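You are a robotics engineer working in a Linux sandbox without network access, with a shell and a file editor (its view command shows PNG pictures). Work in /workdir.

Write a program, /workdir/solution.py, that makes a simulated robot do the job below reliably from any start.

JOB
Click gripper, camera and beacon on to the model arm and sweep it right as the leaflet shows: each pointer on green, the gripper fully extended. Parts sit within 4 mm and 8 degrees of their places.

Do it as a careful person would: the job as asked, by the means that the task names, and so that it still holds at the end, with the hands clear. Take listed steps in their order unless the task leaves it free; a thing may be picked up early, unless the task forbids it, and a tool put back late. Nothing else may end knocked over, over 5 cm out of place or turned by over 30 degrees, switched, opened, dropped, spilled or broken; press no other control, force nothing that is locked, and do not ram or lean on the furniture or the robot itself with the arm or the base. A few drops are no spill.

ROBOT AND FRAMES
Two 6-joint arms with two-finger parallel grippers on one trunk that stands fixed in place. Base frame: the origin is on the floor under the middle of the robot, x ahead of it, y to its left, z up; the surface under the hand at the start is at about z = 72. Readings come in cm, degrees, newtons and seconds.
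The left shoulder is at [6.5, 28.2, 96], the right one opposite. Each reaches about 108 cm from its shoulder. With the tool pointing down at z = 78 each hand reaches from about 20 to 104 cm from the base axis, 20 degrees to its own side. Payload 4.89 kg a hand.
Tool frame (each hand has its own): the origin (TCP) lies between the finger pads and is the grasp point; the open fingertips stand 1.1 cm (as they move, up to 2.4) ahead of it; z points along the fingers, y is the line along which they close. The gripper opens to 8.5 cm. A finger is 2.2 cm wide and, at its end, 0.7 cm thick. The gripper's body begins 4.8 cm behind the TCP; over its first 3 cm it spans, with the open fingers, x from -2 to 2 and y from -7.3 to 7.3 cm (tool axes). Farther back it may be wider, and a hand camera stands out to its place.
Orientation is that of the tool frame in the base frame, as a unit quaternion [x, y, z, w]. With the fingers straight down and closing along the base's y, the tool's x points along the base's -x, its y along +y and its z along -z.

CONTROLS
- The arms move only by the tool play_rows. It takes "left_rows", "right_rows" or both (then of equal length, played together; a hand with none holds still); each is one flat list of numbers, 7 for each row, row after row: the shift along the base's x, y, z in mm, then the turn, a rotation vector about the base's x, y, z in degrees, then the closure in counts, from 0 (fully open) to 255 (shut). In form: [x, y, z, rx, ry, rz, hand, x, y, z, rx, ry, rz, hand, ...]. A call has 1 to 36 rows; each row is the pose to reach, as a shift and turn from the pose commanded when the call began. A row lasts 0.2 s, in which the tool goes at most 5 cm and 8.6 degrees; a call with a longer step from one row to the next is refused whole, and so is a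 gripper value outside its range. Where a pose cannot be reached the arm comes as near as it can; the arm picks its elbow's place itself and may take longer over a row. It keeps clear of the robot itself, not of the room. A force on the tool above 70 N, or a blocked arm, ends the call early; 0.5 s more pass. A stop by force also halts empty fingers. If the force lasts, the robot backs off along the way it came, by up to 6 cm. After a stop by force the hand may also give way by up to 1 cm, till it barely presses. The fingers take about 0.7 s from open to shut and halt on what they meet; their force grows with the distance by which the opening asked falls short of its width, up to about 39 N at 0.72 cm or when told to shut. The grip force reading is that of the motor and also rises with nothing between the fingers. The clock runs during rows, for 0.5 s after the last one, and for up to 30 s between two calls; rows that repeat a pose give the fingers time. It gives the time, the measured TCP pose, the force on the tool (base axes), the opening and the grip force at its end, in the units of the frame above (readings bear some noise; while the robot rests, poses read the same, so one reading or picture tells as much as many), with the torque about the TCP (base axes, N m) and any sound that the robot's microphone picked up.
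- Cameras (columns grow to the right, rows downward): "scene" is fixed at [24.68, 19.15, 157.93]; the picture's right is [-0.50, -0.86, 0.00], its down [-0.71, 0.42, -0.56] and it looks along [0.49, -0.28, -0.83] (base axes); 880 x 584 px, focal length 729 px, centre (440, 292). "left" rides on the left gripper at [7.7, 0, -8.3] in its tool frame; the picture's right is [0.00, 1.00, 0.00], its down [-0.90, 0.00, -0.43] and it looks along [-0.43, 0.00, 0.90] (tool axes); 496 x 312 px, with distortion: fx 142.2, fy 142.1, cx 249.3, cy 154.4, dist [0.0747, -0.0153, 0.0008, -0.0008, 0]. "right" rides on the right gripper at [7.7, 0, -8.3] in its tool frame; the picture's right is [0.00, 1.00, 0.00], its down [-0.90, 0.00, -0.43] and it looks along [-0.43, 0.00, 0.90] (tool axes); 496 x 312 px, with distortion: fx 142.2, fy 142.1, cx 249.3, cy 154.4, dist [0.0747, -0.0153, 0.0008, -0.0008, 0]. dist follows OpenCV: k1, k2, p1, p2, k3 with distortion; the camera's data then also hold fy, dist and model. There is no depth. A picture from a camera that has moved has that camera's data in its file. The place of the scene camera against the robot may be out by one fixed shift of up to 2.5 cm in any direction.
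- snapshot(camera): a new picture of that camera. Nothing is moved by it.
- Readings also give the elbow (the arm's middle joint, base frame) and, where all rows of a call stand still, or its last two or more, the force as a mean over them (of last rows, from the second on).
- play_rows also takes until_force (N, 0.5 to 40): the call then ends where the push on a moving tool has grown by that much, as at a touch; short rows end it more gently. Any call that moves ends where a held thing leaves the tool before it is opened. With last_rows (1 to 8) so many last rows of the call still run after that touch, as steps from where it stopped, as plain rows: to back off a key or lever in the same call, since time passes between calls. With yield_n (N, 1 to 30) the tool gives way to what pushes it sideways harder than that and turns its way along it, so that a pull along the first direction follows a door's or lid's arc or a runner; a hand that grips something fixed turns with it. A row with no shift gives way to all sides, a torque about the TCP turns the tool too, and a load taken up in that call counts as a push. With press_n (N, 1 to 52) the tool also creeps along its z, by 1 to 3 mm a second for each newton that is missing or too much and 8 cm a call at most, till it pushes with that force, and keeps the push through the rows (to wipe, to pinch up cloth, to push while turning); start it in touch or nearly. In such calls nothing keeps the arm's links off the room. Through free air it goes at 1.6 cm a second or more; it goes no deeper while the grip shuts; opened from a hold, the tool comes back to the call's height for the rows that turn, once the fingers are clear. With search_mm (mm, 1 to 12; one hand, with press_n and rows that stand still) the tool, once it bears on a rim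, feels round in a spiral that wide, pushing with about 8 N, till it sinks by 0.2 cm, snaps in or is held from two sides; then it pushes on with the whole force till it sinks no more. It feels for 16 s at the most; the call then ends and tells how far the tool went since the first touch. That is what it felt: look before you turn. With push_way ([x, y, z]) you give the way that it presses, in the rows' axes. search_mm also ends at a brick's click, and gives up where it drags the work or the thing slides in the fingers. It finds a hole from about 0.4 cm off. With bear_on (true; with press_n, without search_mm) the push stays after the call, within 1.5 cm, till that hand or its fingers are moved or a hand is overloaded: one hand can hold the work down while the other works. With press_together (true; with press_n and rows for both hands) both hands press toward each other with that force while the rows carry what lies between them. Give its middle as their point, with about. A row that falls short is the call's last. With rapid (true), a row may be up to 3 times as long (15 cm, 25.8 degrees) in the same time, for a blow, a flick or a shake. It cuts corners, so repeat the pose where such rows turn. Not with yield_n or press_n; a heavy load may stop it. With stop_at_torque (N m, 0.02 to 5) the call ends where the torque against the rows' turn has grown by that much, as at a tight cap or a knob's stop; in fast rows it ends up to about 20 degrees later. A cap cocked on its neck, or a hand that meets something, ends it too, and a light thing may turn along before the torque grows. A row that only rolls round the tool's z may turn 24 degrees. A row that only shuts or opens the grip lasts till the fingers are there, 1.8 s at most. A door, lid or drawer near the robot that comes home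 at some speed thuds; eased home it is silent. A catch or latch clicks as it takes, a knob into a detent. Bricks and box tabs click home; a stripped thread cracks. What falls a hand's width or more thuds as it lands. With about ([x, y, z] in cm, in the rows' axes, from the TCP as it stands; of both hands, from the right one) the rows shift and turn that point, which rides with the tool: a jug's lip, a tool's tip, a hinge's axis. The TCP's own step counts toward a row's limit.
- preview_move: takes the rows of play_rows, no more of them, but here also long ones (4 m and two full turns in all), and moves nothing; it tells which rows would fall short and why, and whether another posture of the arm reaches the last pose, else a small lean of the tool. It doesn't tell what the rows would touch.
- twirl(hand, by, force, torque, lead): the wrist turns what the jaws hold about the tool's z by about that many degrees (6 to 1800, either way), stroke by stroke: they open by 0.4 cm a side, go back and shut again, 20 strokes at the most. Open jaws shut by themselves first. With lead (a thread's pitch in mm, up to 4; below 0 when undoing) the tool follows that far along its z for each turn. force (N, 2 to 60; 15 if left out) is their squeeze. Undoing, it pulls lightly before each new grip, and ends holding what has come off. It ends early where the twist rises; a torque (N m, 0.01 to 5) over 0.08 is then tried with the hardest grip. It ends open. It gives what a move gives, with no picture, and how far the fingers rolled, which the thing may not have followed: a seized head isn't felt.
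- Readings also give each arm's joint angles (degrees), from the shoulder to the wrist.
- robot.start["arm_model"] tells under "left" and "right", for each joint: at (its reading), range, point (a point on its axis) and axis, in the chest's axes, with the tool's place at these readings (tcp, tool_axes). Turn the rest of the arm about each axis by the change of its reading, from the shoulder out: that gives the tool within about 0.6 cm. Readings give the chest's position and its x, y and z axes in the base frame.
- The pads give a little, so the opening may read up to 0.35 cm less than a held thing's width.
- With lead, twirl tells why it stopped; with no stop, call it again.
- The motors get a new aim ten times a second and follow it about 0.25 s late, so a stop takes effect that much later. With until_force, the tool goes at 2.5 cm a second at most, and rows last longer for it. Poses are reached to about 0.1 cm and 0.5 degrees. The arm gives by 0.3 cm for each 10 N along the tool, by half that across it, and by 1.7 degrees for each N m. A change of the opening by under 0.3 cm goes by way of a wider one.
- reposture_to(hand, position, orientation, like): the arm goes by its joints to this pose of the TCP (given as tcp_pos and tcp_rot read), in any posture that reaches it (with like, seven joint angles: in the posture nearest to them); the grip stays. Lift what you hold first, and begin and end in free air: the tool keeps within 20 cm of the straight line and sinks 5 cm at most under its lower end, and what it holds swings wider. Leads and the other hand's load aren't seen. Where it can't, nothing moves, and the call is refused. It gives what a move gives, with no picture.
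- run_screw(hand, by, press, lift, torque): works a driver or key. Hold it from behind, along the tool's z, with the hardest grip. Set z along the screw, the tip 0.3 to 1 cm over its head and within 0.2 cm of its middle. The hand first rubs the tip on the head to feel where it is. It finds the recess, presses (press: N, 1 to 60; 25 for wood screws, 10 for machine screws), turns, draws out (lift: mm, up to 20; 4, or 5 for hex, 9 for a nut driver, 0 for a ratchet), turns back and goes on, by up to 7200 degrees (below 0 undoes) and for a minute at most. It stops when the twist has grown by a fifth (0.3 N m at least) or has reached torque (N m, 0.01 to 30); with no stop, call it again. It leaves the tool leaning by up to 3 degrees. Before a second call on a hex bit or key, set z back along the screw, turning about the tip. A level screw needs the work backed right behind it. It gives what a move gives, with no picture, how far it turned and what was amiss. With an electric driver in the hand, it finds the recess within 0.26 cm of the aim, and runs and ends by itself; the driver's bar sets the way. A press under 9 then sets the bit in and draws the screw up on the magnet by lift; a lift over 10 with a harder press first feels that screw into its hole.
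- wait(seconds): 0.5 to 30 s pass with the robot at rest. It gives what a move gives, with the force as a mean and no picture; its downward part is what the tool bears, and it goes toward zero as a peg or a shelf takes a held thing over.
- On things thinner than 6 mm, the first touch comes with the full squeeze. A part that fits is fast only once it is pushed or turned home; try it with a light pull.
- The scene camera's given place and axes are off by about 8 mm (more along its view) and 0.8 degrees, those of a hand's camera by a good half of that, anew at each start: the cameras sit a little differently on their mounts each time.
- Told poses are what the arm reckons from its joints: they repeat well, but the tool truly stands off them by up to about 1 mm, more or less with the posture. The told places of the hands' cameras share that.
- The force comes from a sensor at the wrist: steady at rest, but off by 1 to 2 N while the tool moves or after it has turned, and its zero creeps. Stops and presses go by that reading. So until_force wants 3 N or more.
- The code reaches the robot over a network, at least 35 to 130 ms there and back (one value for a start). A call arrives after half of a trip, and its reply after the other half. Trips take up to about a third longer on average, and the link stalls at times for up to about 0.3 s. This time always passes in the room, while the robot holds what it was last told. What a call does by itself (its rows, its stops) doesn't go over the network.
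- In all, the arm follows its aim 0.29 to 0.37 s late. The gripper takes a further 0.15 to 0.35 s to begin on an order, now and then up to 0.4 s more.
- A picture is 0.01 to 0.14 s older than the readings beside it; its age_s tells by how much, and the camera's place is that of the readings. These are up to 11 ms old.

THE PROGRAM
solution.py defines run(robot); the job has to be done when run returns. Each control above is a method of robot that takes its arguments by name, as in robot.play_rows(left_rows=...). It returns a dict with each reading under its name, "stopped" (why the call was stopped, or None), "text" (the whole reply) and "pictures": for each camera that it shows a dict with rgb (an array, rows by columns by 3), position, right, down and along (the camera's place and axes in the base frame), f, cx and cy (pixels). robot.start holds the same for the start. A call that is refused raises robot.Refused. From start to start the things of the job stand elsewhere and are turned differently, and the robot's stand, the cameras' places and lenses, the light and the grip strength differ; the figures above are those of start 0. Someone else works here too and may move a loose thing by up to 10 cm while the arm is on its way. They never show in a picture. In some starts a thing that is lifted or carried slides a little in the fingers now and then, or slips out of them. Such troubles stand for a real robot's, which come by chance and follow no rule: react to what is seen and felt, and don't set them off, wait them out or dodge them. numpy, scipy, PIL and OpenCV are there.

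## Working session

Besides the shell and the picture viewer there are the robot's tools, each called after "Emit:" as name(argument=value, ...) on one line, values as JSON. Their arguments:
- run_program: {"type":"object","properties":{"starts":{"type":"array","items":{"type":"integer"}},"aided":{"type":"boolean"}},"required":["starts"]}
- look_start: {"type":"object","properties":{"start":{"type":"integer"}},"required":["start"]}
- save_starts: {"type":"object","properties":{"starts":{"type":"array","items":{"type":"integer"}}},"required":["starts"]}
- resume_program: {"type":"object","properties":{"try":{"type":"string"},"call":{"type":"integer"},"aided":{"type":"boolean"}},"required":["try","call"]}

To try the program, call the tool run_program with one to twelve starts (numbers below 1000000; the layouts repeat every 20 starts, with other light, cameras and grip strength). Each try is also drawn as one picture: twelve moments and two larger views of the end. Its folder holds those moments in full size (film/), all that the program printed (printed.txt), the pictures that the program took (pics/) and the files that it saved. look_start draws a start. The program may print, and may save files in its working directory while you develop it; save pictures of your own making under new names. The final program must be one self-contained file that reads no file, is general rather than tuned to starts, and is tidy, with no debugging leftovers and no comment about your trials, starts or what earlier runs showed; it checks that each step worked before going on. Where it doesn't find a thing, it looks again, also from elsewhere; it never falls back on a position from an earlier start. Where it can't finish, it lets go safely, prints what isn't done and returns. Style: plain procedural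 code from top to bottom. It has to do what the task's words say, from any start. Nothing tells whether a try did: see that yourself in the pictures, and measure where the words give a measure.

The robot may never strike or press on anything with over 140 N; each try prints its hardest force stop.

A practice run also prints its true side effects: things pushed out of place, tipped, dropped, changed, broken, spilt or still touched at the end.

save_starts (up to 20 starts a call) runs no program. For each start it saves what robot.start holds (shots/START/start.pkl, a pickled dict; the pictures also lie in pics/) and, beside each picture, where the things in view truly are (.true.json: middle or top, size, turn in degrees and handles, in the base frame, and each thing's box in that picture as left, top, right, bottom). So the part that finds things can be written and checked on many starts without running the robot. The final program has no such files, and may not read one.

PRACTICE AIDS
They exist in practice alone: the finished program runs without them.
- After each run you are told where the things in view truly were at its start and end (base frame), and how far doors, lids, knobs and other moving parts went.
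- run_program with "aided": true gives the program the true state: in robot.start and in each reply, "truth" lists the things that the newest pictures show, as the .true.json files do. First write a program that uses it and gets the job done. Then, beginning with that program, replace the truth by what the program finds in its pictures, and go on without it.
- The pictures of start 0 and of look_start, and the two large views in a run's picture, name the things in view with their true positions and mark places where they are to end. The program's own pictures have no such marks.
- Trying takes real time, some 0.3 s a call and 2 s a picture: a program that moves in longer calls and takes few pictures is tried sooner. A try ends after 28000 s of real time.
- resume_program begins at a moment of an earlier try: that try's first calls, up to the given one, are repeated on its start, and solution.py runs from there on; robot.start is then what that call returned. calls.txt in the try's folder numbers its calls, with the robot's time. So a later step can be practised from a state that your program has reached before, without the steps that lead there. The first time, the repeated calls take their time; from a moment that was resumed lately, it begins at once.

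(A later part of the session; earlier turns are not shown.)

View /workdir/w/a.png

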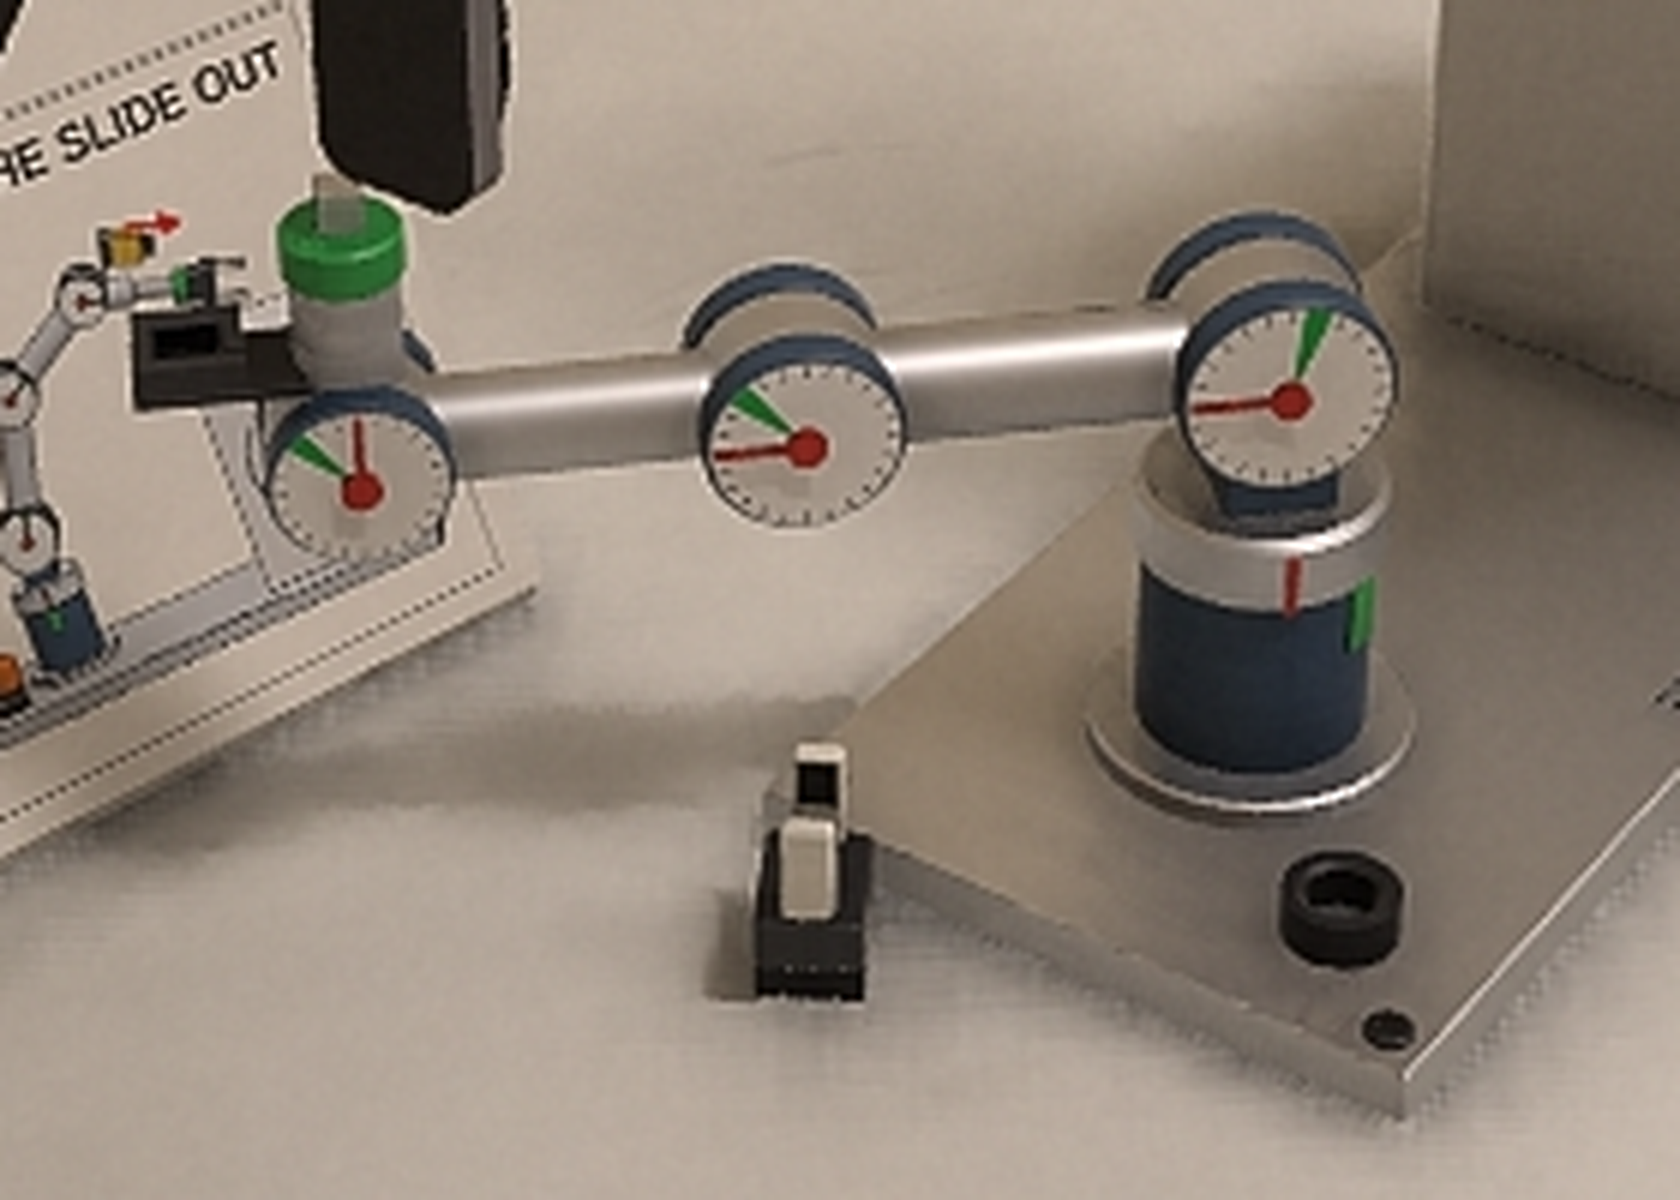

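View /workdir/w/b.png

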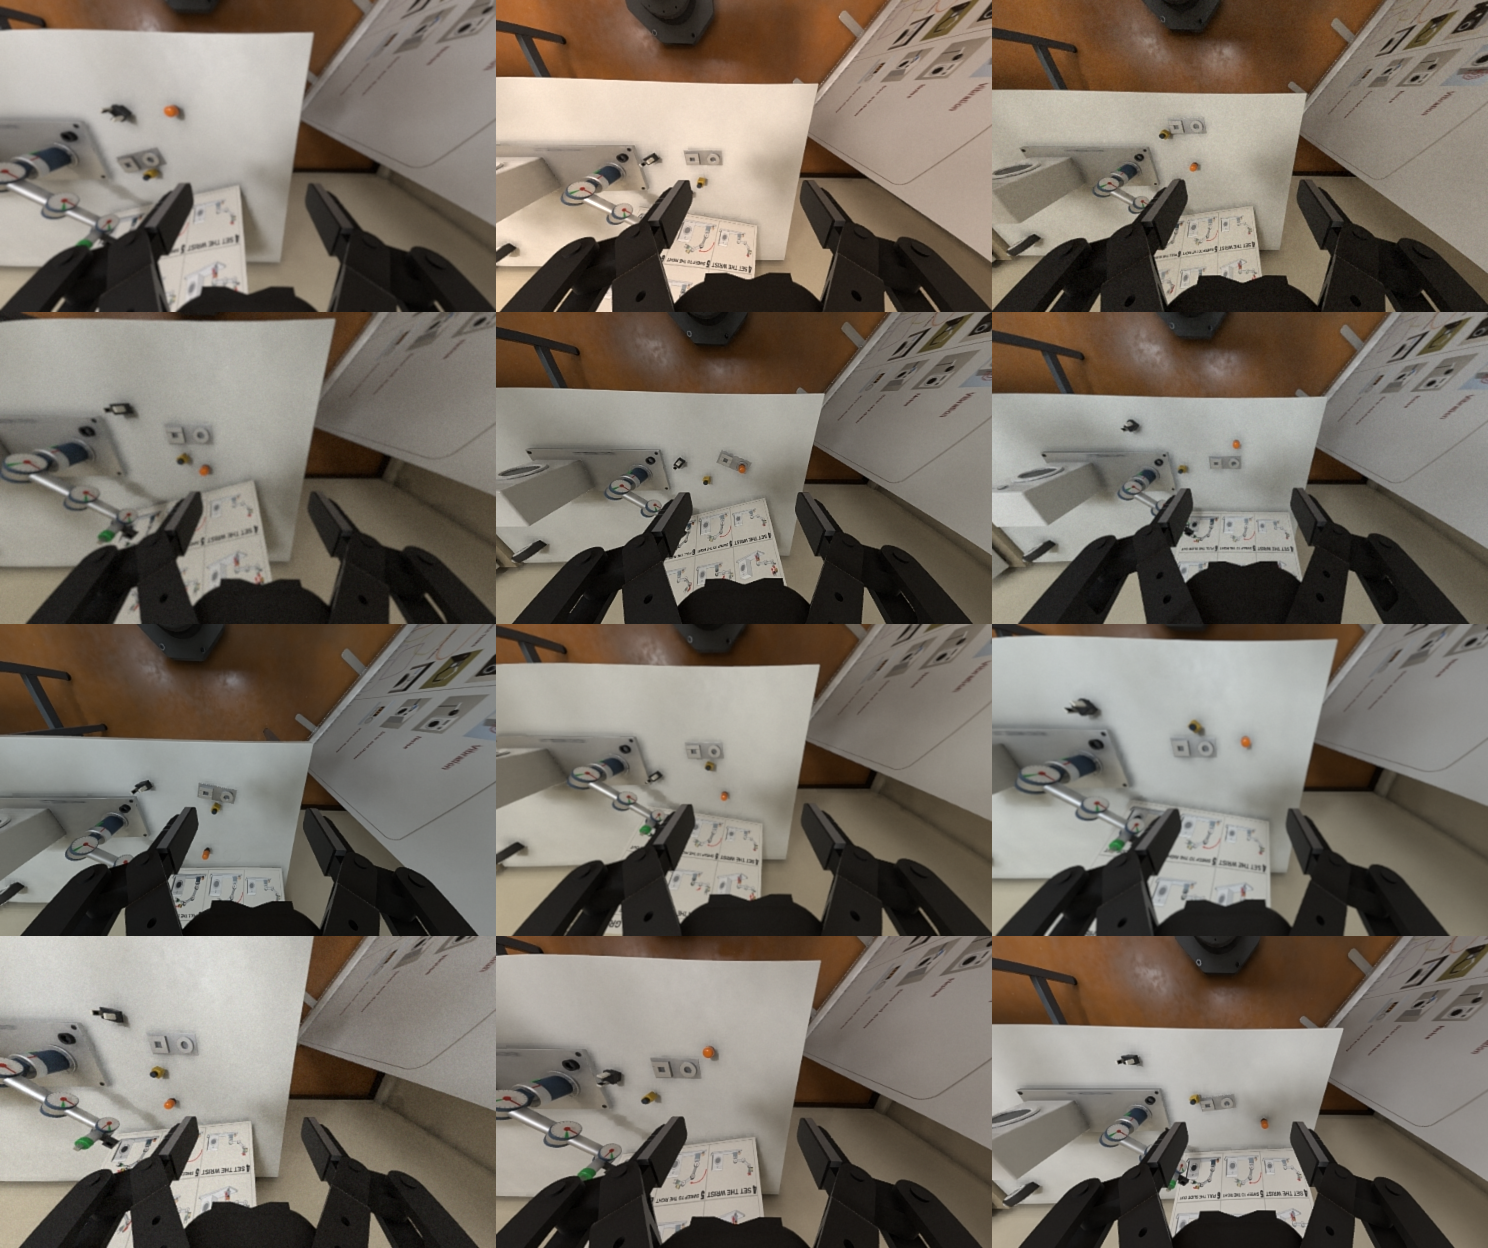

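```bash
cd /workdir; cat > solution.py <<'E'
import numpy as np, pickle, os, sys, time
from scipy.spatial.transform import Rotation as Rot
DOWN=Rot.from_quat([0,1,0,0])
def run(robot):
    print(os.getcwd(), os.path.exists('/workdir/w'), sys.version)
    print(robot.start.get('truth'))
    st={'r':robot.start}
    cmd={h:[np.array(robot.start[h+'_tcp_pos']),Rot.from_quat(robot.start[h+'_tcp_rot'])] for h in('left','right')}
    def go(h,p,R,g=0):
        p=np.array(p,float)
        d=p-cmd[h][0]; rv=(R*cmd[h][1].inv()).as_rotvec(degrees=True)
        n=int(max(1,np.ceil(np.linalg.norm(d)/3),np.ceil(np.linalg.norm(rv)/7)))
        rows=[]
        for i in list(range(1,n+1))+[n]: rows+=list(d*10*i/n)+list(rv*i/n)+[g]
        t=time.time()
        r=robot.play_rows(**{h+'_rows':[float(x) for x in rows]})
        cmd[h]=[p,R]
        print('go',h,p,'->',r[h+'_tcp_pos'],np.round((Rot.from_quat(r[h+'_tcp_rot'])*R.inv()).as_rotvec(degrees=True),2),r['stopped'],r['t'],list(r['pictures']),round(time.time()-t,2))
        return r
    shots=[]
    def snap(c):
        r=robot.snapshot(camera=c); shots.append((c,r)); return r
    def Y(a,tilt=0): return Rot.from_euler('z',a,degrees=True)*Rot.from_euler('y',tilt,degrees=True)*DOWN
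    T={t['name']:t for t in robot.start['truth']}
    P=np.array(T['turret']['pivot'][:2]+[0])
    go('right',[45,-45,108],DOWN)
    r=go('left',P+[-5,22,100],DOWN); print(r['text']); r=snap('left'); print(r['text']); print(r.keys())
    for n in ['model gripper','model camera','beacon']:
        c=np.array(T[n]['centre']); 
        go('left',[c[0]-3,c[1],92],DOWN)
        go('left',[c[0]-3,c[1],80],DOWN); snap('left')
        go('left',[c[0],c[1],79],DOWN); snap('left')
        go('left',[c[0]-3,c[1],92],DOWN)
    W=P+[12.73,12.73,0]
    go('left',W+[-5,5,100],DOWN)
    go('left',W+[0,0,91],DOWN); snap('left')
    go('left',W+[4,2,92],DOWN); snap('left')
    go('left',W+[0,0,92],Y(-45)); snap('left')
    go('left',W+[2,2,91],Y(-45)); snap('left')
    go('left',W+[-5,-5,92],Y(-45)); snap('left')
    go('left',W+[-9,-9,92],Y(-45)); snap('left')
    go('left',W+[-9,-9,100],Y(0))
    snap('scene')
    pickle.dump(shots,open('shots.pkl','wb'))
E
```

```text
(no output)
```

Emit:
run_program(starts=[8], aided=true)

```text
start 8: the program ran to its end; ended at 41 s after 36 calls; force stops 0; side effects: none; picture: runs/002_start8/film.png
truly, at the start (base frame, cm): beacon middle [66.6, 30.2, 73.9], turned 115.0 degrees; model gripper middle [60.1, -3.5, 74.2], turned -148.0 degrees; model camera middle [63.3, 18.7, 73.9], turned 44.0 degrees; parts block middle [68.5, 17.3, 72.6], turned -90.0 degrees; turret middle [72.5, -8.7, 81.0], turned to -45.0 degrees (shut -45.0, open 0.0); slide middle [85.2, 4.0, 86.9], slid to -0.0 (shut 0.0, open 3.0); wrist middle [85.8, 4.6, 84.7], turned to 90.0 degrees (shut -30.0, open 90.0); upper arm middle [77.8, -3.4, 82.5], turned to -90.0 degrees (shut -90.0, open 45.0); forearm middle [84.0, 2.8, 82.5],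 turned to -0.0 degrees (shut 0.0, open 110.0); arm leaflet middle [97.5, 15.6, 85.3], turned -102.0 degrees
truly, at the end (base frame, cm): beacon middle [66.6, 30.2, 73.9], turned 115.0 degrees; model gripper middle [60.1, -3.5, 74.2], turned -148.0 degrees; model camera middle [63.3, 18.7, 73.9], turned 44.0 degrees; upper arm middle [77.8, -3.4, 82.5], turned to -90.0 degrees (shut -90.0, open 45.0); slide middle [85.2, 4.0, 86.9], slid to -0.0 (shut 0.0, open 3.0); turret middle [72.5, -8.7, 81.0], turned to -45.0 degrees (shut -45.0, open 0.0); wrist middle [85.8, 4.6, 84.7], turned to 90.0 degrees (shut -30.0, open 90.0); forearm middle [84.0, 2.8, 82.5], turned to -0.0 degrees (shut 0.0, open 110.0); arm leaflet middle [97.5, 15.6, 85.3], turned -102.0 degrees; parts block middle [68.5, 17.3, 72.6], turned -90.0 degrees
truly, parts that move: turret turns from -45 (shut) to 0 (open) degrees: -45 at the start, -45 to -45 on the way, -45 at the end; slide slides from 0 (shut) to 30 (open) mm: -0 at the start, -0 to -0 on the way, -0 at the end; wrist turns from -30 (shut) to 90 (open) degrees: 90 at the start, 90 to 90 on the way, 90 at the end; upper arm turns from -90 (shut) to 45 (open) degrees: -90 at the start, -90 to -90 on the way, -90 at the end; forearm turns from 0 (shut) to 110 (open) degrees: -0 at the start, -0 to -0 on the way, -0 at the end
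.] None 5.2 [] 1.26
t: 5.2
left_tcp_pos: [67.42, 13.28, 100.0]
left_tcp_rot: [0.0, 1.0, 0.0, 0.0]
left_ft_force: [-0.3, 0.0, -0.2]
left_moment: [0.0, -0.04, 0.0]
left_opening: 8.51
left_finger_force: 0.1
left_joint angles: [13.7, 25.9, 0.0, 78.9, 104.8, 90.0, 13.6]
left_elbow: [23.88, 36.9, 134.21]
right_tcp_pos: [44.98, -45.01, 108.06]
right_tcp_rot: [0.0, 1.0, 0.0, 0.0]
right_ft_force: [0.1, 0.5, 0.0]
right_moment: [-0.06, 0.01, 0.01]
right_opening: 8.51
right_finger_force: 0.1
right_joint angles: [-24.5, -16.7, 0.0, 113.2, 96.5, 90.0, -24.5]
right_elbow: [-4.8, -36.29, 136.67]
left joints allow a turn about the tool's z of: [180.0, -160.0]
chest position: [0.01, -0.01, 96.02]
chest axes: [[1.0, -0.0001, 0.0], [0.0001, 1.0, 0.0], [0.0, 0.0, 1.0]]
taken
dict_keys(['stopped', 'text', 'taken', 'truth', 'pictures'])
go left [57.1 -3.5 92. ] -> [57.09, -3.53, 92.0] [0. 0. 0.] None 7.7 [] 1.96
go left [57.1 -3.5 80. ] -> [57.09, -3.47, 80.04] [0. 0. 0.] None 9.4 [] 1.35
go left [60.1 -3.5 79. ] -> [60.08, -3.5, 78.99] [0. 0. 0.] None 10.7 [] 0.66
go left [57.1 -3.5 92. ] -> [57.05, -3.55, 92.03] [0. 0. 0.] None 12.6 [] 1.13
go left [60.3 18.7 92. ] -> [60.26, 18.71, 91.95] [-0.11  0.    0.  ] None 15.1 [] 1.31
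go left [60.3 18.7 80. ] -> [60.23, 18.7, 80.01] [0. 0. 0.] None 16.8 [] 0.98
go left [63.3 18.7 79. ] -> [63.31, 18.69, 79.02] [0. 0. 0.] None 18.2 [] 0.7
go left [60.3 18.7 92. ] -> [60.31, 18.73, 92.0] [ 0.   -0.11  0.  ] None 20.1 [] 1.02
go left [63.6 30.2 92. ] -> [63.53, 30.17, 91.97] [-0.11  0.    0.  ] None 21.8 [] 0.9
go left [63.6 30.2 80. ] -> [63.58, 30.18, 79.96] [0. 0. 0.] None 23.4 [] 1.44
go left [66.6 30.2 79. ] -> [66.56, 30.18, 79.02] [0. 0. 0.] None 24.8 [] 0.97
go left [63.6 30.2 92. ] -> [63.55, 30.16, 92.04] [0. 0. 0.] None 26.7 [] 0.98
go left [ 80.23   9.03 100.  ] -> [80.14, 9.03, 99.95] [0. 0. 0.] None 29.7 [] 1.69
go left [85.23  4.03 91.  ] -> [85.17, 4.0, 91.0] [0. 0. 0.] None 31.4 [] 1.4
go left [89.23  6.03 92.  ] -> [88.75, 5.86, 91.91] [-0.11 -0.23  0.  ] None 32.5 [] 0.82
go left [85.23  4.03 92.  ] -> [84.73, 3.86, 91.82] [-0.17  0.19 -0.03] None 34.8 [] 1.18
go left [87.23  6.03 91.  ] -> [86.76, 5.87, 90.85] [-0.17  0.19  0.08] None 36.0 [] 0.58
go left [80.23 -0.97 92.  ] -> [79.72, -1.13, 91.93] [-0.17  0.19  0.08] None 37.7 [] 0.87
go left [76.23 -4.97 92.  ] -> [75.68, -5.11, 91.88] [-0.17  0.19  0.08] None 39.1 [] 0.66
go left [ 76.23  -4.97 100.  ] -> [75.7, -5.14, 99.88] [ 0.   -0.11  0.23] None 41.4 [] 1.42
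```

```bash
cd /workdir; ls runs/ runs/002_start8 runs/002_start8/pics; head -c 3500 runs/002_start8/printed.txt; cat runs/002_start8/calls.txt | head -50 | cut -c1-200
```

```text
runs/:
002_start8

runs/002_start8:
calls.txt
film
film.png
pics
printed.txt
shots.pkl
solution.py

runs/002_start8/pics:
000_left.json
000_left.png
000_right.json
000_right.png
000_scene.json
000_scene.png
004_left.json
004_left.png
007_left.json
007_left.png
010_left.json
010_left.png
015_left.json
015_left.png
017_left.json
017_left.png
022_left.json
022_left.png
024_left.json
024_left.png
029_left.json
029_left.png
031_left.json
031_left.png
034_left.json
034_left.png
036_left.json
036_left.png
038_left.json
038_left.png
040_left.json
040_left.png
043_scene.json
043_scene.png
/workdir/runs/002_start8 True 3.13.15 (main, Aug  5 2026, 12:25:43) [GCC 15.3.0]
[{'name': 'beacon', 'centre': [66.6, 30.2, 73.9], 'size': [2.3, 2.3, 3.8], 'yaw': 115.0, 'tilt': 0, 'foot_top_z': [72.0, 75.8]}, {'name': 'model gripper', 'centre': [60.1, -3.5, 74.2], 'size': [2.2, 3.0, 4.4], 'yaw': -148.0, 'tilt': 0, 'foot_top_z': [72.0, 76.4]}, {'name': 'model camera', 'centre': [63.3, 18.7, 73.9], 'size': [2.2, 2.0, 3.8], 'yaw': 44.0, 'tilt': 0, 'foot_top_z': [72.0, 75.8]}, {'name': 'parts block', 'centre': [68.5, 17.3, 72.6], 'size': [11.0, 5.0, 1.2], 'yaw': -90.0, 'tilt': 0, 'foot_top_z': [72.0, 73.2]}, {'name': 'turret', 'centre': [72.5, -8.7, 81.0], 'moves': 'turns', 'axis': [0.0, 0.0, 1.0], 'pivot': [72.5, -8.7, 78.0], 'now': -45.0, 'shut_open': [-45.0, 0.0]}, {'name': 'slide', 'centre': [85.2, 4.0, 86.9], 'moves': 'slides', 'axis': [0.0, 0.0, 1.0], 'now': -0.0, 'shut_open': [0.0, 3.0]}, {'name': 'wrist', 'centre': [85.8, 4.6, 84.7], 'moves': 'turns', 'axis': [0.71, -0.71, 0.0], 'pivot': [85.2, 4.0, 82.5], 'now':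 90.0, 'shut_open': [-30.0, 90.0]}, {'name': 'upper arm', 'centre': [77.8, -3.4, 82.5], 'moves': 'turns', 'axis': [0.71, -0.71, 0.0], 'pivot': [72.5, -8.7, 82.5], 'now': -90.0, 'shut_open': [-90.0, 45.0]}, {'name': 'forearm', 'centre': [84.0, 2.8, 82.5], 'moves': 'turns', 'axis': [0.71, -0.71, 0.0], 'pivot': [79.2, -2.0, 82.5], 'now': -0.0, 'shut_open': [0.0, 110.0]}, {'name': 'arm leaflet', 'centre': [97.5, 15.6, 85.3], 'size': [42.0, 19.3, 26.5], 'yaw': -102.0, 'tilt': 0, 'foot_top_z': [72.0, 98.5]}]
go right [ 45. -45. 108.] -> [44.97, -45.02, 108.07] [ 0.11 -0.11  0.  ] None 3.1 [] 1.79
go left [ 67.5  13.3 100. ] -> [67.42, 13.28, 100.0] [0. 0. 0.] None 5.2 [] 1.26
t: 5.2
left_tcp_pos: [67.42, 13.28, 100.0]
left_tcp_rot: [0.0, 1.0, 0.0, 0.0]
left_ft_force: [-0.3, 0.0, -0.2]
left_moment: [0.0, -0.04, 0.0]
left_opening: 8.51
left_finger_force: 0.1
left_joint angles: [13.7, 25.9, 0.0, 78.9, 104.8, 90.0, 13.6]
left_elbow: [23.88, 36.9, 134.21]
right_tcp_pos: [44.98, -45.01, 108.06]
right_tcp_rot: [0.0, 1.0, 0.0, 0.0]
right_ft_force: [0.1, 0.5, 0.0]
right_moment: [-0.06, 0.01, 0.01]
right_opening: 8.51
right_finger_force: 0.1
right_joint angles: [-24.5, -16.7, 0.0, 113.2, 96.5, 90.0, -24.5]
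right_elbow: [-4.8, -36.29, 136.67]
left joints allow a turn about the tool's z of: [180.0, -160.0]
chest position: [0.01, -0.01, 96.02]
chest axes: [[1.0, -0.0001, 0.0], [0.0001, 1.0, 0.0], [0.0, 0.0, 1.0]]
taken
dict_keys(['stopped', 'text', 'taken', 'truth', 'pictures'])
go left [57.1 -3.5 92. ] -> [57.09, -3.53, 92.0] [0. 0. 0.] None 7.7 [] 1.96
go left [57.1 -3.5 80. ] -> [57.09, -3.47, 80.04] [0. 0. 0.] None 9.4 [] 1.35
go left [60.1 -3.5 79. ] -> [60.08, -3.5, 78.99] [0. 0. 0.] None 10.7 [] 0.66
go left [57.1 -3.5 92. ] -> [57.05, -3.55, 92.03] [0. 0. 0.] None 12.6 [] 1.13
go left [60.3 18.7 92. ] -> [60.26, 18.71, 91.95] [-0.11  0.    0.  ] None 15.1 [] 1.31
go left [60.3 18.7 80. ] -> [60.23, 18.7, 80.01] [0. 0. 0.] None 16.8 [] 0.98
go left [63.3 18.7 79. ] -> [63.31, 18.69, 79.02] [0. 0. 0.] None 18.2 [] 0.7
go left [60.3 18.7 92. ] -> [60.31, 18.73, 92.0] [ 0.   -0.11  0.  ] None 20.1 [] 1.02
go left [63.6 30.2 92. ] -> [63.53, 30.17, 91.97] [-0.11  0.    0.  ] None 21.8 [] 0.9
go left [63.6 30.2 80. ] -> [63.58, 30.18, 79.96] [0. 0. 0.] None 23.4 [] 1.44
go left [66.6 30.2 79. ] -> [66.56, 30.18, 79.02] [0. 0. 0.] None 24.8 [] 0.97
go left [63.6 30.2 92. ] -> [63.55, 30.16, 92.04] [0. 0. 0.] None 26.7 [] 0.98
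go left [ 80.231 3.1 s play_rows
2 5.2 s play_rows
3 5.2 s snapshot
4 7.7 s play_rows
5 9.4 s play_rows
6 9.4 s snapshot
7 10.7 s play_rows
8 10.7 s snapshot
9 12.6 s play_rows
10 15.1 s play_rows
11 16.8 s play_rows
12 16.9 s snapshot
13 18.2 s play_rows
14 18.2 s snapshot
15 20.1 s play_rows
16 21.8 s play_rows
17 23.4 s play_rows
18 23.5 s snapshot
19 24.8 s play_rows
20 24.8 s snapshot
21 26.7 s play_rows
22 29.7 s play_rows
23 31.4 s play_rows
24 31.4 s snapshot
25 32.5 s play_rows
26 32.5 s snapshot
27 34.8 s play_rows
28 34.9 s snapshot
29 36.0 s play_rows
30 36.0 s snapshot
31 37.7 s play_rows
32 37.8 s snapshot
33 39.1 s play_rows
34 39.1 s snapshot
35 41.4 s play_rows
36 41.4 s snapshot
```

View /workdir/runs/002_start8/film.png

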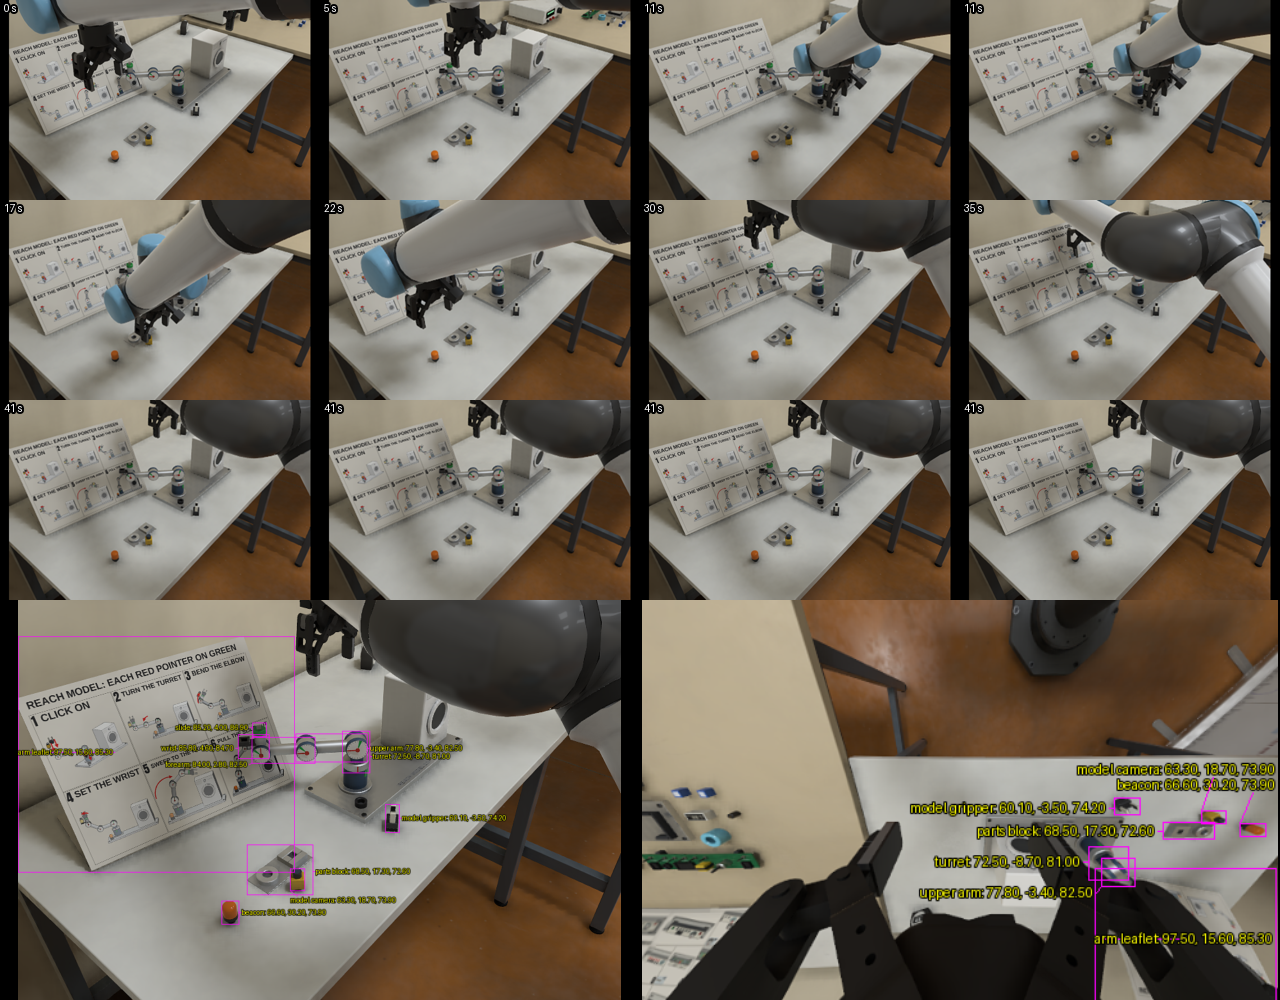

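```bash
cd /workdir; cat > w/mont.py <<'E'
import sys
from PIL import Image
def mont(files,out,cols=3,crop=None,scale=1):
    ims=[Image.open(f).convert('RGB') if isinstance(f,str) else Image.fromarray(f) for f in files]
    if crop: ims=[i.crop(crop) for i in ims]
    ims=[i.resize((int(i.width*scale),int(i.height*scale)),Image.BICUBIC) for i in ims]
    w=max(i.width for i in ims);h=max(i.height for i in ims)
    W=Image.new('RGB',(w*cols,h*((len(ims)+cols-1)//cols)))
    for k,i in enumerate(ims): W.paste(i,((k%cols)*w,(k//cols)*h))
    W.save(out)
E
cd w; python3 -c "
from mont import *
import glob
f=sorted(glob.glob('../runs/002_start8/pics/*_left.png'))[2:]
mont(f,'a.png',3,(170,90,330,230),3.3)
"
```

```text
(no output)
```

View /workdir/w/a.png

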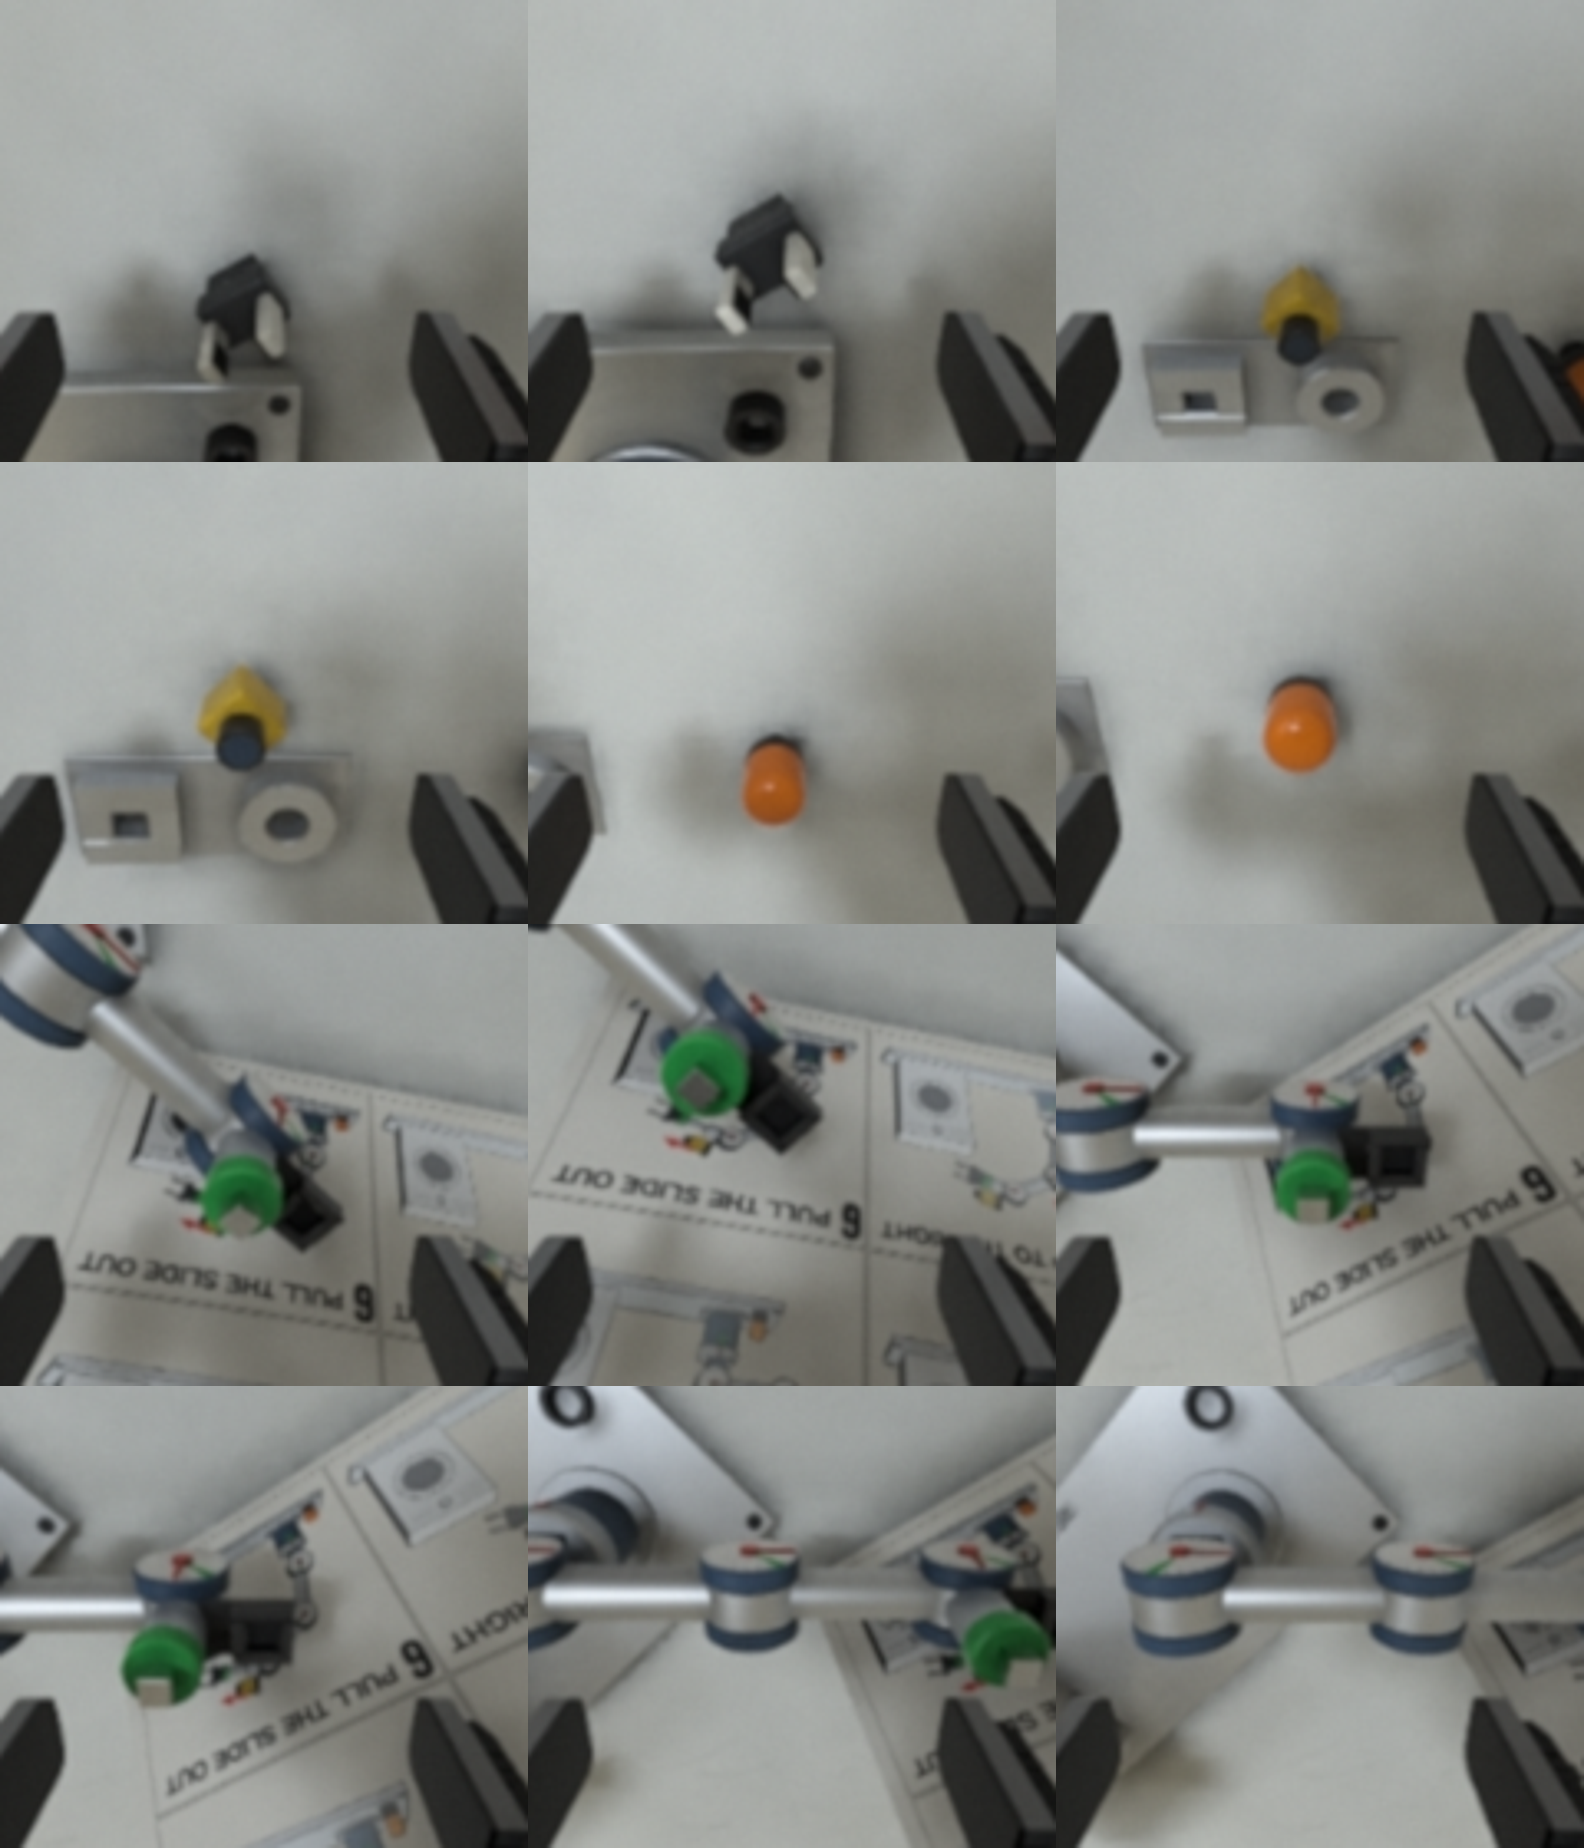

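```bash
cd /workdir/w; cat > kin.py <<'E'
import numpy as np,pickle
from scipy.spatial.transform import Rotation as Rot
from scipy.optimize import least_squares
st=pickle.load(open('/workdir/shots/0/start.pkl','rb'))
AM=st['arm_model']; CH=np.array([0,0,96.])
IDX=[0,1,3,4,5,6]
def fk(h,q,full=False):
    m=AM[h]; R=np.eye(3); t=np.zeros(3); pts=[]
    for j,i in enumerate(IDX):
        a=np.array(m['axis'][i]);a/=np.linalg.norm(a); p=np.array(m['point'][i])
        pts.append(R@p+t+CH)
        Ri=Rot.from_rotvec(a*np.radians(q[j]-m['at'][i])).as_matrix()
        t=t+R@(p-Ri@p); R=R@Ri
    P=R@np.array(m['tcp'])+t+CH; A=R@np.array(m['tool_axes']).T
    return (P,A,pts) if full else (P,A)
def ik(h,P,A,q0=None):
    if q0 is None: q0=np.array([AM[h]['at'][i] for i in IDX])
    def f(q):
        p,a=fk(h,q); return np.r_[p-P,20*Rot.from_matrix(a@A.T).as_rotvec()]
    lo=[AM[h]['range'][i][0] for i in IDX];hi=[AM[h]['range'][i][1] for i in IDX]
    r=least_squares(f,np.clip(q0,np.array(lo)+.1,np.array(hi)-.1),bounds=(lo,hi))
    return r.x,np.linalg.norm(r.fun)
DOWN=Rot.from_quat([0,1,0,0])
def Y(a,tilt=0): return (Rot.from_euler('z',a,degrees=True)*Rot.from_euler('y',-tilt,degrees=True)*DOWN).as_matrix()
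if __name__=='__main__':
    print(Y(0,20))
    for z in [74,86,88,92]:
        for x in np.arange(94,100,.25):
            q,e=ik('left',np.array([x,42,z]),Y(0))
            if e>0.02: print(z,x-6-.25,np.round(q));break
    for T in [(72.5,-13.7),(77.5,-3.7),(77.5,1.3),(72.5,-18.7),(77.5,-23.7),(77.5,-13.7),(67.5,-18.7)]:
        S=np.array([T[0]+14.8,T[1]+14.8,86.8])
        o=str(T)
        for h in['left','right']:
          for hd in (45,-45):
            o+=f'\n   {h} {hd} '
            for t in [0,5,10,15,20,30]:
                q,e=ik(h,S,Y(hd,t)); o+=f' {t}:'+(f'{q[2]:3.0f}' if e<.02 else ' --')
        print(o)
E
python3 kin.py
```

```text
[[-0.93969262  0.          0.34202014]
 [ 0.          1.          0.        ]
 [-0.34202014  0.         -0.93969262]]
74 92.5 [-8. 88.  2. 90. 90. -8.]
86 91.25 [-8. 79.  2. 81. 90. -8.]
88 91.0 [-8. 78.  2. 80. 90. -8.]
92 90.0 [-9. 75.  2. 77. 90. -9.]
(72.5, -13.7)
   left 45  0: 10 5: 18 10: 23 15: 27 20: 31 30: 36
   left -45  0: 10 5: 28 10: 38 15: 46 20: 52 30: 62
   right 45  0: -- 5: 21 10: 34 15: 42 20: 49 30: 60
   right -45  0: -- 5: -- 10: 14 15: 20 20: 24 30: 30
(77.5, -3.7)
   left 45  0: -- 5: 14 10: 22 15: 28 20: 32 30: 39
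   left -45  0: -- 5: 23 10: 34 15: 42 20: 49 30: 59
   right 45  0: -- 5: -- 10: -- 15: -- 20: -- 30: 23
   right -45  0: -- 5: -- 10: -- 15: -- 20: -- 30: --
(77.5, 1.3)
   left 45  0: 20 5: 27 10: 33 15: 37 20: 41 30: 47
   left -45  0: 20 5: 32 10: 41 15: 48 20: 53 30: 63
   right 45  0: -- 5: -- 10: -- 15: -- 20: -- 30: --
   right -45  0: -- 5: -- 10: -- 15: -- 20: -- 30: --
(72.5, -18.7)
   left 45  0: -- 5: -- 10: -- 15: -- 20:  8 30: 18
   left -45  0: -- 5:  5 10: 27 15: 37 20: 45 30: 56
   right 45  0: 22 5: 34 10: 43 15: 50 20: 56 30: 65
   right -45  0: 22 5: 27 10: 31 15: 35 20: 38 30: 42
(77.5, -23.7)
   left 45  0: -- 5: -- 10: -- 15: -- 20: -- 30: --
   left -45  0: -- 5: -- 10: -- 15: -- 20: -- 30: 30
   right 45  0: -- 5: 17 10: 31 15: 40 20: 47 30: 57
   right -45  0: -- 5: -- 10: 15 15: 22 20: 27 30: 34
(77.5, -13.7)
   left 45  0: -- 5: -- 10: -- 15: -- 20: -- 30: --
   left -45  0: -- 5: -- 10: -- 15: 25 20: 35 30: 48
   right 45  0: -- 5: -- 10: -- 15: 18 20: 31 30: 45
   right -45  0: -- 5: -- 10: -- 15: -- 20: -- 30: --
(67.5, -18.7)
   left 45  0: 27 5: 30 10: 33 15: 35 20: 37 30: 40
   left -45  0: 27 5: 38 10: 46 15: 53 20: 59 30: 68
   right 45  0: 44 5: 52 10: 58 15: 63 20: 68 30: 77
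   right -45  0: 44 5: 47 10: 49 15: 51 20: 53 30: 56
```

```bash
cd /workdir; cat > w/dev.py <<'E'
import numpy as np, pickle, os, sys, time
from scipy.spatial.transform import Rotation as Rot
DOWN=Rot.from_quat([0,1,0,0])
def Y(a,tilt=0): return Rot.from_euler('z',a,degrees=True)*Rot.from_euler('y',-tilt,degrees=True)*DOWN
class Dev:
    def __init__(s,robot):
        s.robot=robot; s.last=robot.start; s.shots=[]
        s.T={t['name']:t for t in robot.start.get('truth',[])}
        s.g={h:(0 if robot.start[h+'_opening']>8 else 255) for h in('left','right')}
        s.cmd={h:list(s.pose(h)) for h in('left','right')}
    def pose(s,h): return np.array(s.last[h+'_tcp_pos']),Rot.from_quat(s.last[h+'_tcp_rot'])
    def sync(s,h): s.cmd[h]=list(s.pose(h))
    def show(s,h,tag,r):
        p,R=s.pose(h); c=s.cmd[h]
        print(f"{tag} {h} t={r['t']} p={p} dp={np.round(p-c[0],2)} dr={np.round((R*c[1].inv()).as_rotvec(degrees=True),1)} F={r[h+'_ft_force']} M={r[h+'_moment']} op={r[h+'_opening']} gf={r[h+'_finger_force']} stop={r['stopped']}", {k:v for k,v in r.items() if not k.startswith(('left_','right_','chest')) and k not in('t','text','stopped','pictures','truth')})
    def path(s,h,poses,g=None,hold=1,tag='go',**kw):
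        if g is not None: s.g[h]=g
        poses=poses+[poses[-1]]*hold
        for k in range(0,len(poses),36):
            rows=[]; p0,R0=s.cmd[h]
            for p,R in poses[k:k+36]: rows+=list((p-p0)*10)+list((R*R0.inv()).as_rotvec(degrees=True))+[s.g[h]]
            r=s.last=s.robot.play_rows(**{h+'_rows':[float(x) for x in rows]},**kw)
            s.cmd[h]=[p,R]
            if 'truth' in r: s.T.update({t['name']:t for t in r['truth']})
            s.show(h,tag,r)
            if r['stopped'] or 'press_n' in kw or 'yield_n' in kw: s.sync(h); break
        return r
    def go(s,h,p=None,R=None,g=None,v=3,w=7,**kw):
        p0,R0=s.cmd[h]
        p=p0 if p is None else np.array(p,float); R=R0 if R is None else R
        d=p-p0; rv=(R*R0.inv()).as_rotvec(degrees=True)
        n=int(max(1,np.ceil(np.linalg.norm(d)/v),np.ceil(np.linalg.norm(rv)/w)))
        return s.path(h,[(p0+d*i/n,Rot.from_rotvec(rv*i/n,degrees=True)*R0) for i in range(1,n+1)],g,**kw)
    def grip(s,h,g): return s.path(h,[tuple(s.cmd[h])],g,hold=2,tag='grip')
    def snap(s,c,tag=''):
        r=s.robot.snapshot(camera=c)
        if 'truth' in r: s.T.update({t['name']:t for t in r['truth']})
        s.shots.append(dict(cam=c,tag=tag,pic=r['pictures'][c],truth=r.get('truth'),state={k:v for k,v in s.last.items() if k not in('text','pictures','truth')}))
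        pickle.dump(s.shots,open('shots.pkl','wb')); return r
    def at(s,h,target,R,loc,**kw):
        return s.go(h,np.array(target)-R.apply(loc),R,**kw)
    def tr(s,*names):
        for n in names:
            t=s.T.get(n,{}); print('   TRUE',n,{k:v for k,v in t.items() if k in('centre','yaw','tilt','now','foot_top_z','size')})
E
cat > solution.py <<'E'
import sys; sys.path.insert(0,'/workdir/w')
from dev import *
def run(robot):
    d=Dev(robot); T=d.T; L='left'; R='right'
    P=np.array(T['turret']['pivot'][:2]+[0])
    d.go(R,[45,-45,108],DOWN)
    d.go(L,P+[-5,22,104],DOWN)
    for n,hd in [('model gripper',-14),('model camera',-27),('beacon',-60)]:
        c=np.array(T[n]['centre'])
        d.at(L,c+[0,0,14],Y(hd,0),[7.7,0,0])
        if n=='model gripper':
            d.at(L,c+[0,0,14],Y(hd-40,55),[7.7,0,0])
            d.at(L,c,Y(hd-40,55),[7.7,0,-2]); d.snap(L,n)
            d.at(L,c+[0,0,14],Y(hd-40,55),[7.7,0,0])
    d.go(L,P+[-5,22,100],Y(-45,0))
    u=np.array([1,1,0])/2**.5
    for r_,z in [(19,85),(9.5,82.5),(0,81.5)]:
        c=P+u*r_+[0,0,z]
        d.at(L,c+[0,0,8],Y(-45,70),[7.7,0,0])
        d.at(L,c,Y(-45,70),[7.7,0,0]); d.snap(L,'side')
        d.at(L,c+[0,0,8],Y(-45,70),[7.7,0,0])
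    c=P+u*19.5+[0,0,87]
    d.at(L,c+[0,0,8],Y(-45,25),[7.7,0,0])
    d.at(L,c,Y(-45,25),[6,0,-2]); d.snap(L,'top')
    d.at(L,c+[0,0,8],Y(-45,25),[7.7,0,0])
    # pick parts and show them to the right hand
    d.go(L,P+[-5,22,100],Y(0,0))
    S=np.array([55,5,100.])
    for n,hd in [('model gripper',-14),('model camera',-27),('beacon',0)]:
        c=np.array(T[n]['centre'])
        Rg=Y(hd-90 if n=='model gripper' else hd,0)
        gz=75.2 if n!='model gripper' else 74.6
        d.go(L,[c[0],c[1],92],Rg,g=100)
        d.go(L,[c[0],c[1],gz+.6],Rg); d.snap(L,n+' open')
        d.grip(L,255); d.snap(L,n+' shut')
        d.go(L,[c[0],c[1],92],Rg); d.snap(L,n+' held'); d.tr(n)
        d.go(L,S,Y(-90,80))
        for Rr,loc in [(Y(90,80),[7.7,0,-1]),(Y(60,50),[7.7,0,-2])]:
            d.at(R,S+[0,-12,2],Rr,loc)
            d.at(R,S+[0,-2,0],Rr,loc); d.snap(R,n+' under')
            d.at(R,S+[0,-12,2],Rr,loc)
        d.go(R,[50,-25,104],Y(45,45))
        d.go(L,[c[0],c[1],92],Rg)
        d.go(L,[c[0],c[1],gz+.65],Rg,v=2)
        d.grip(L,100)
        d.go(L,[c[0],c[1],92],Rg)
E
```

```text
(no output)
```

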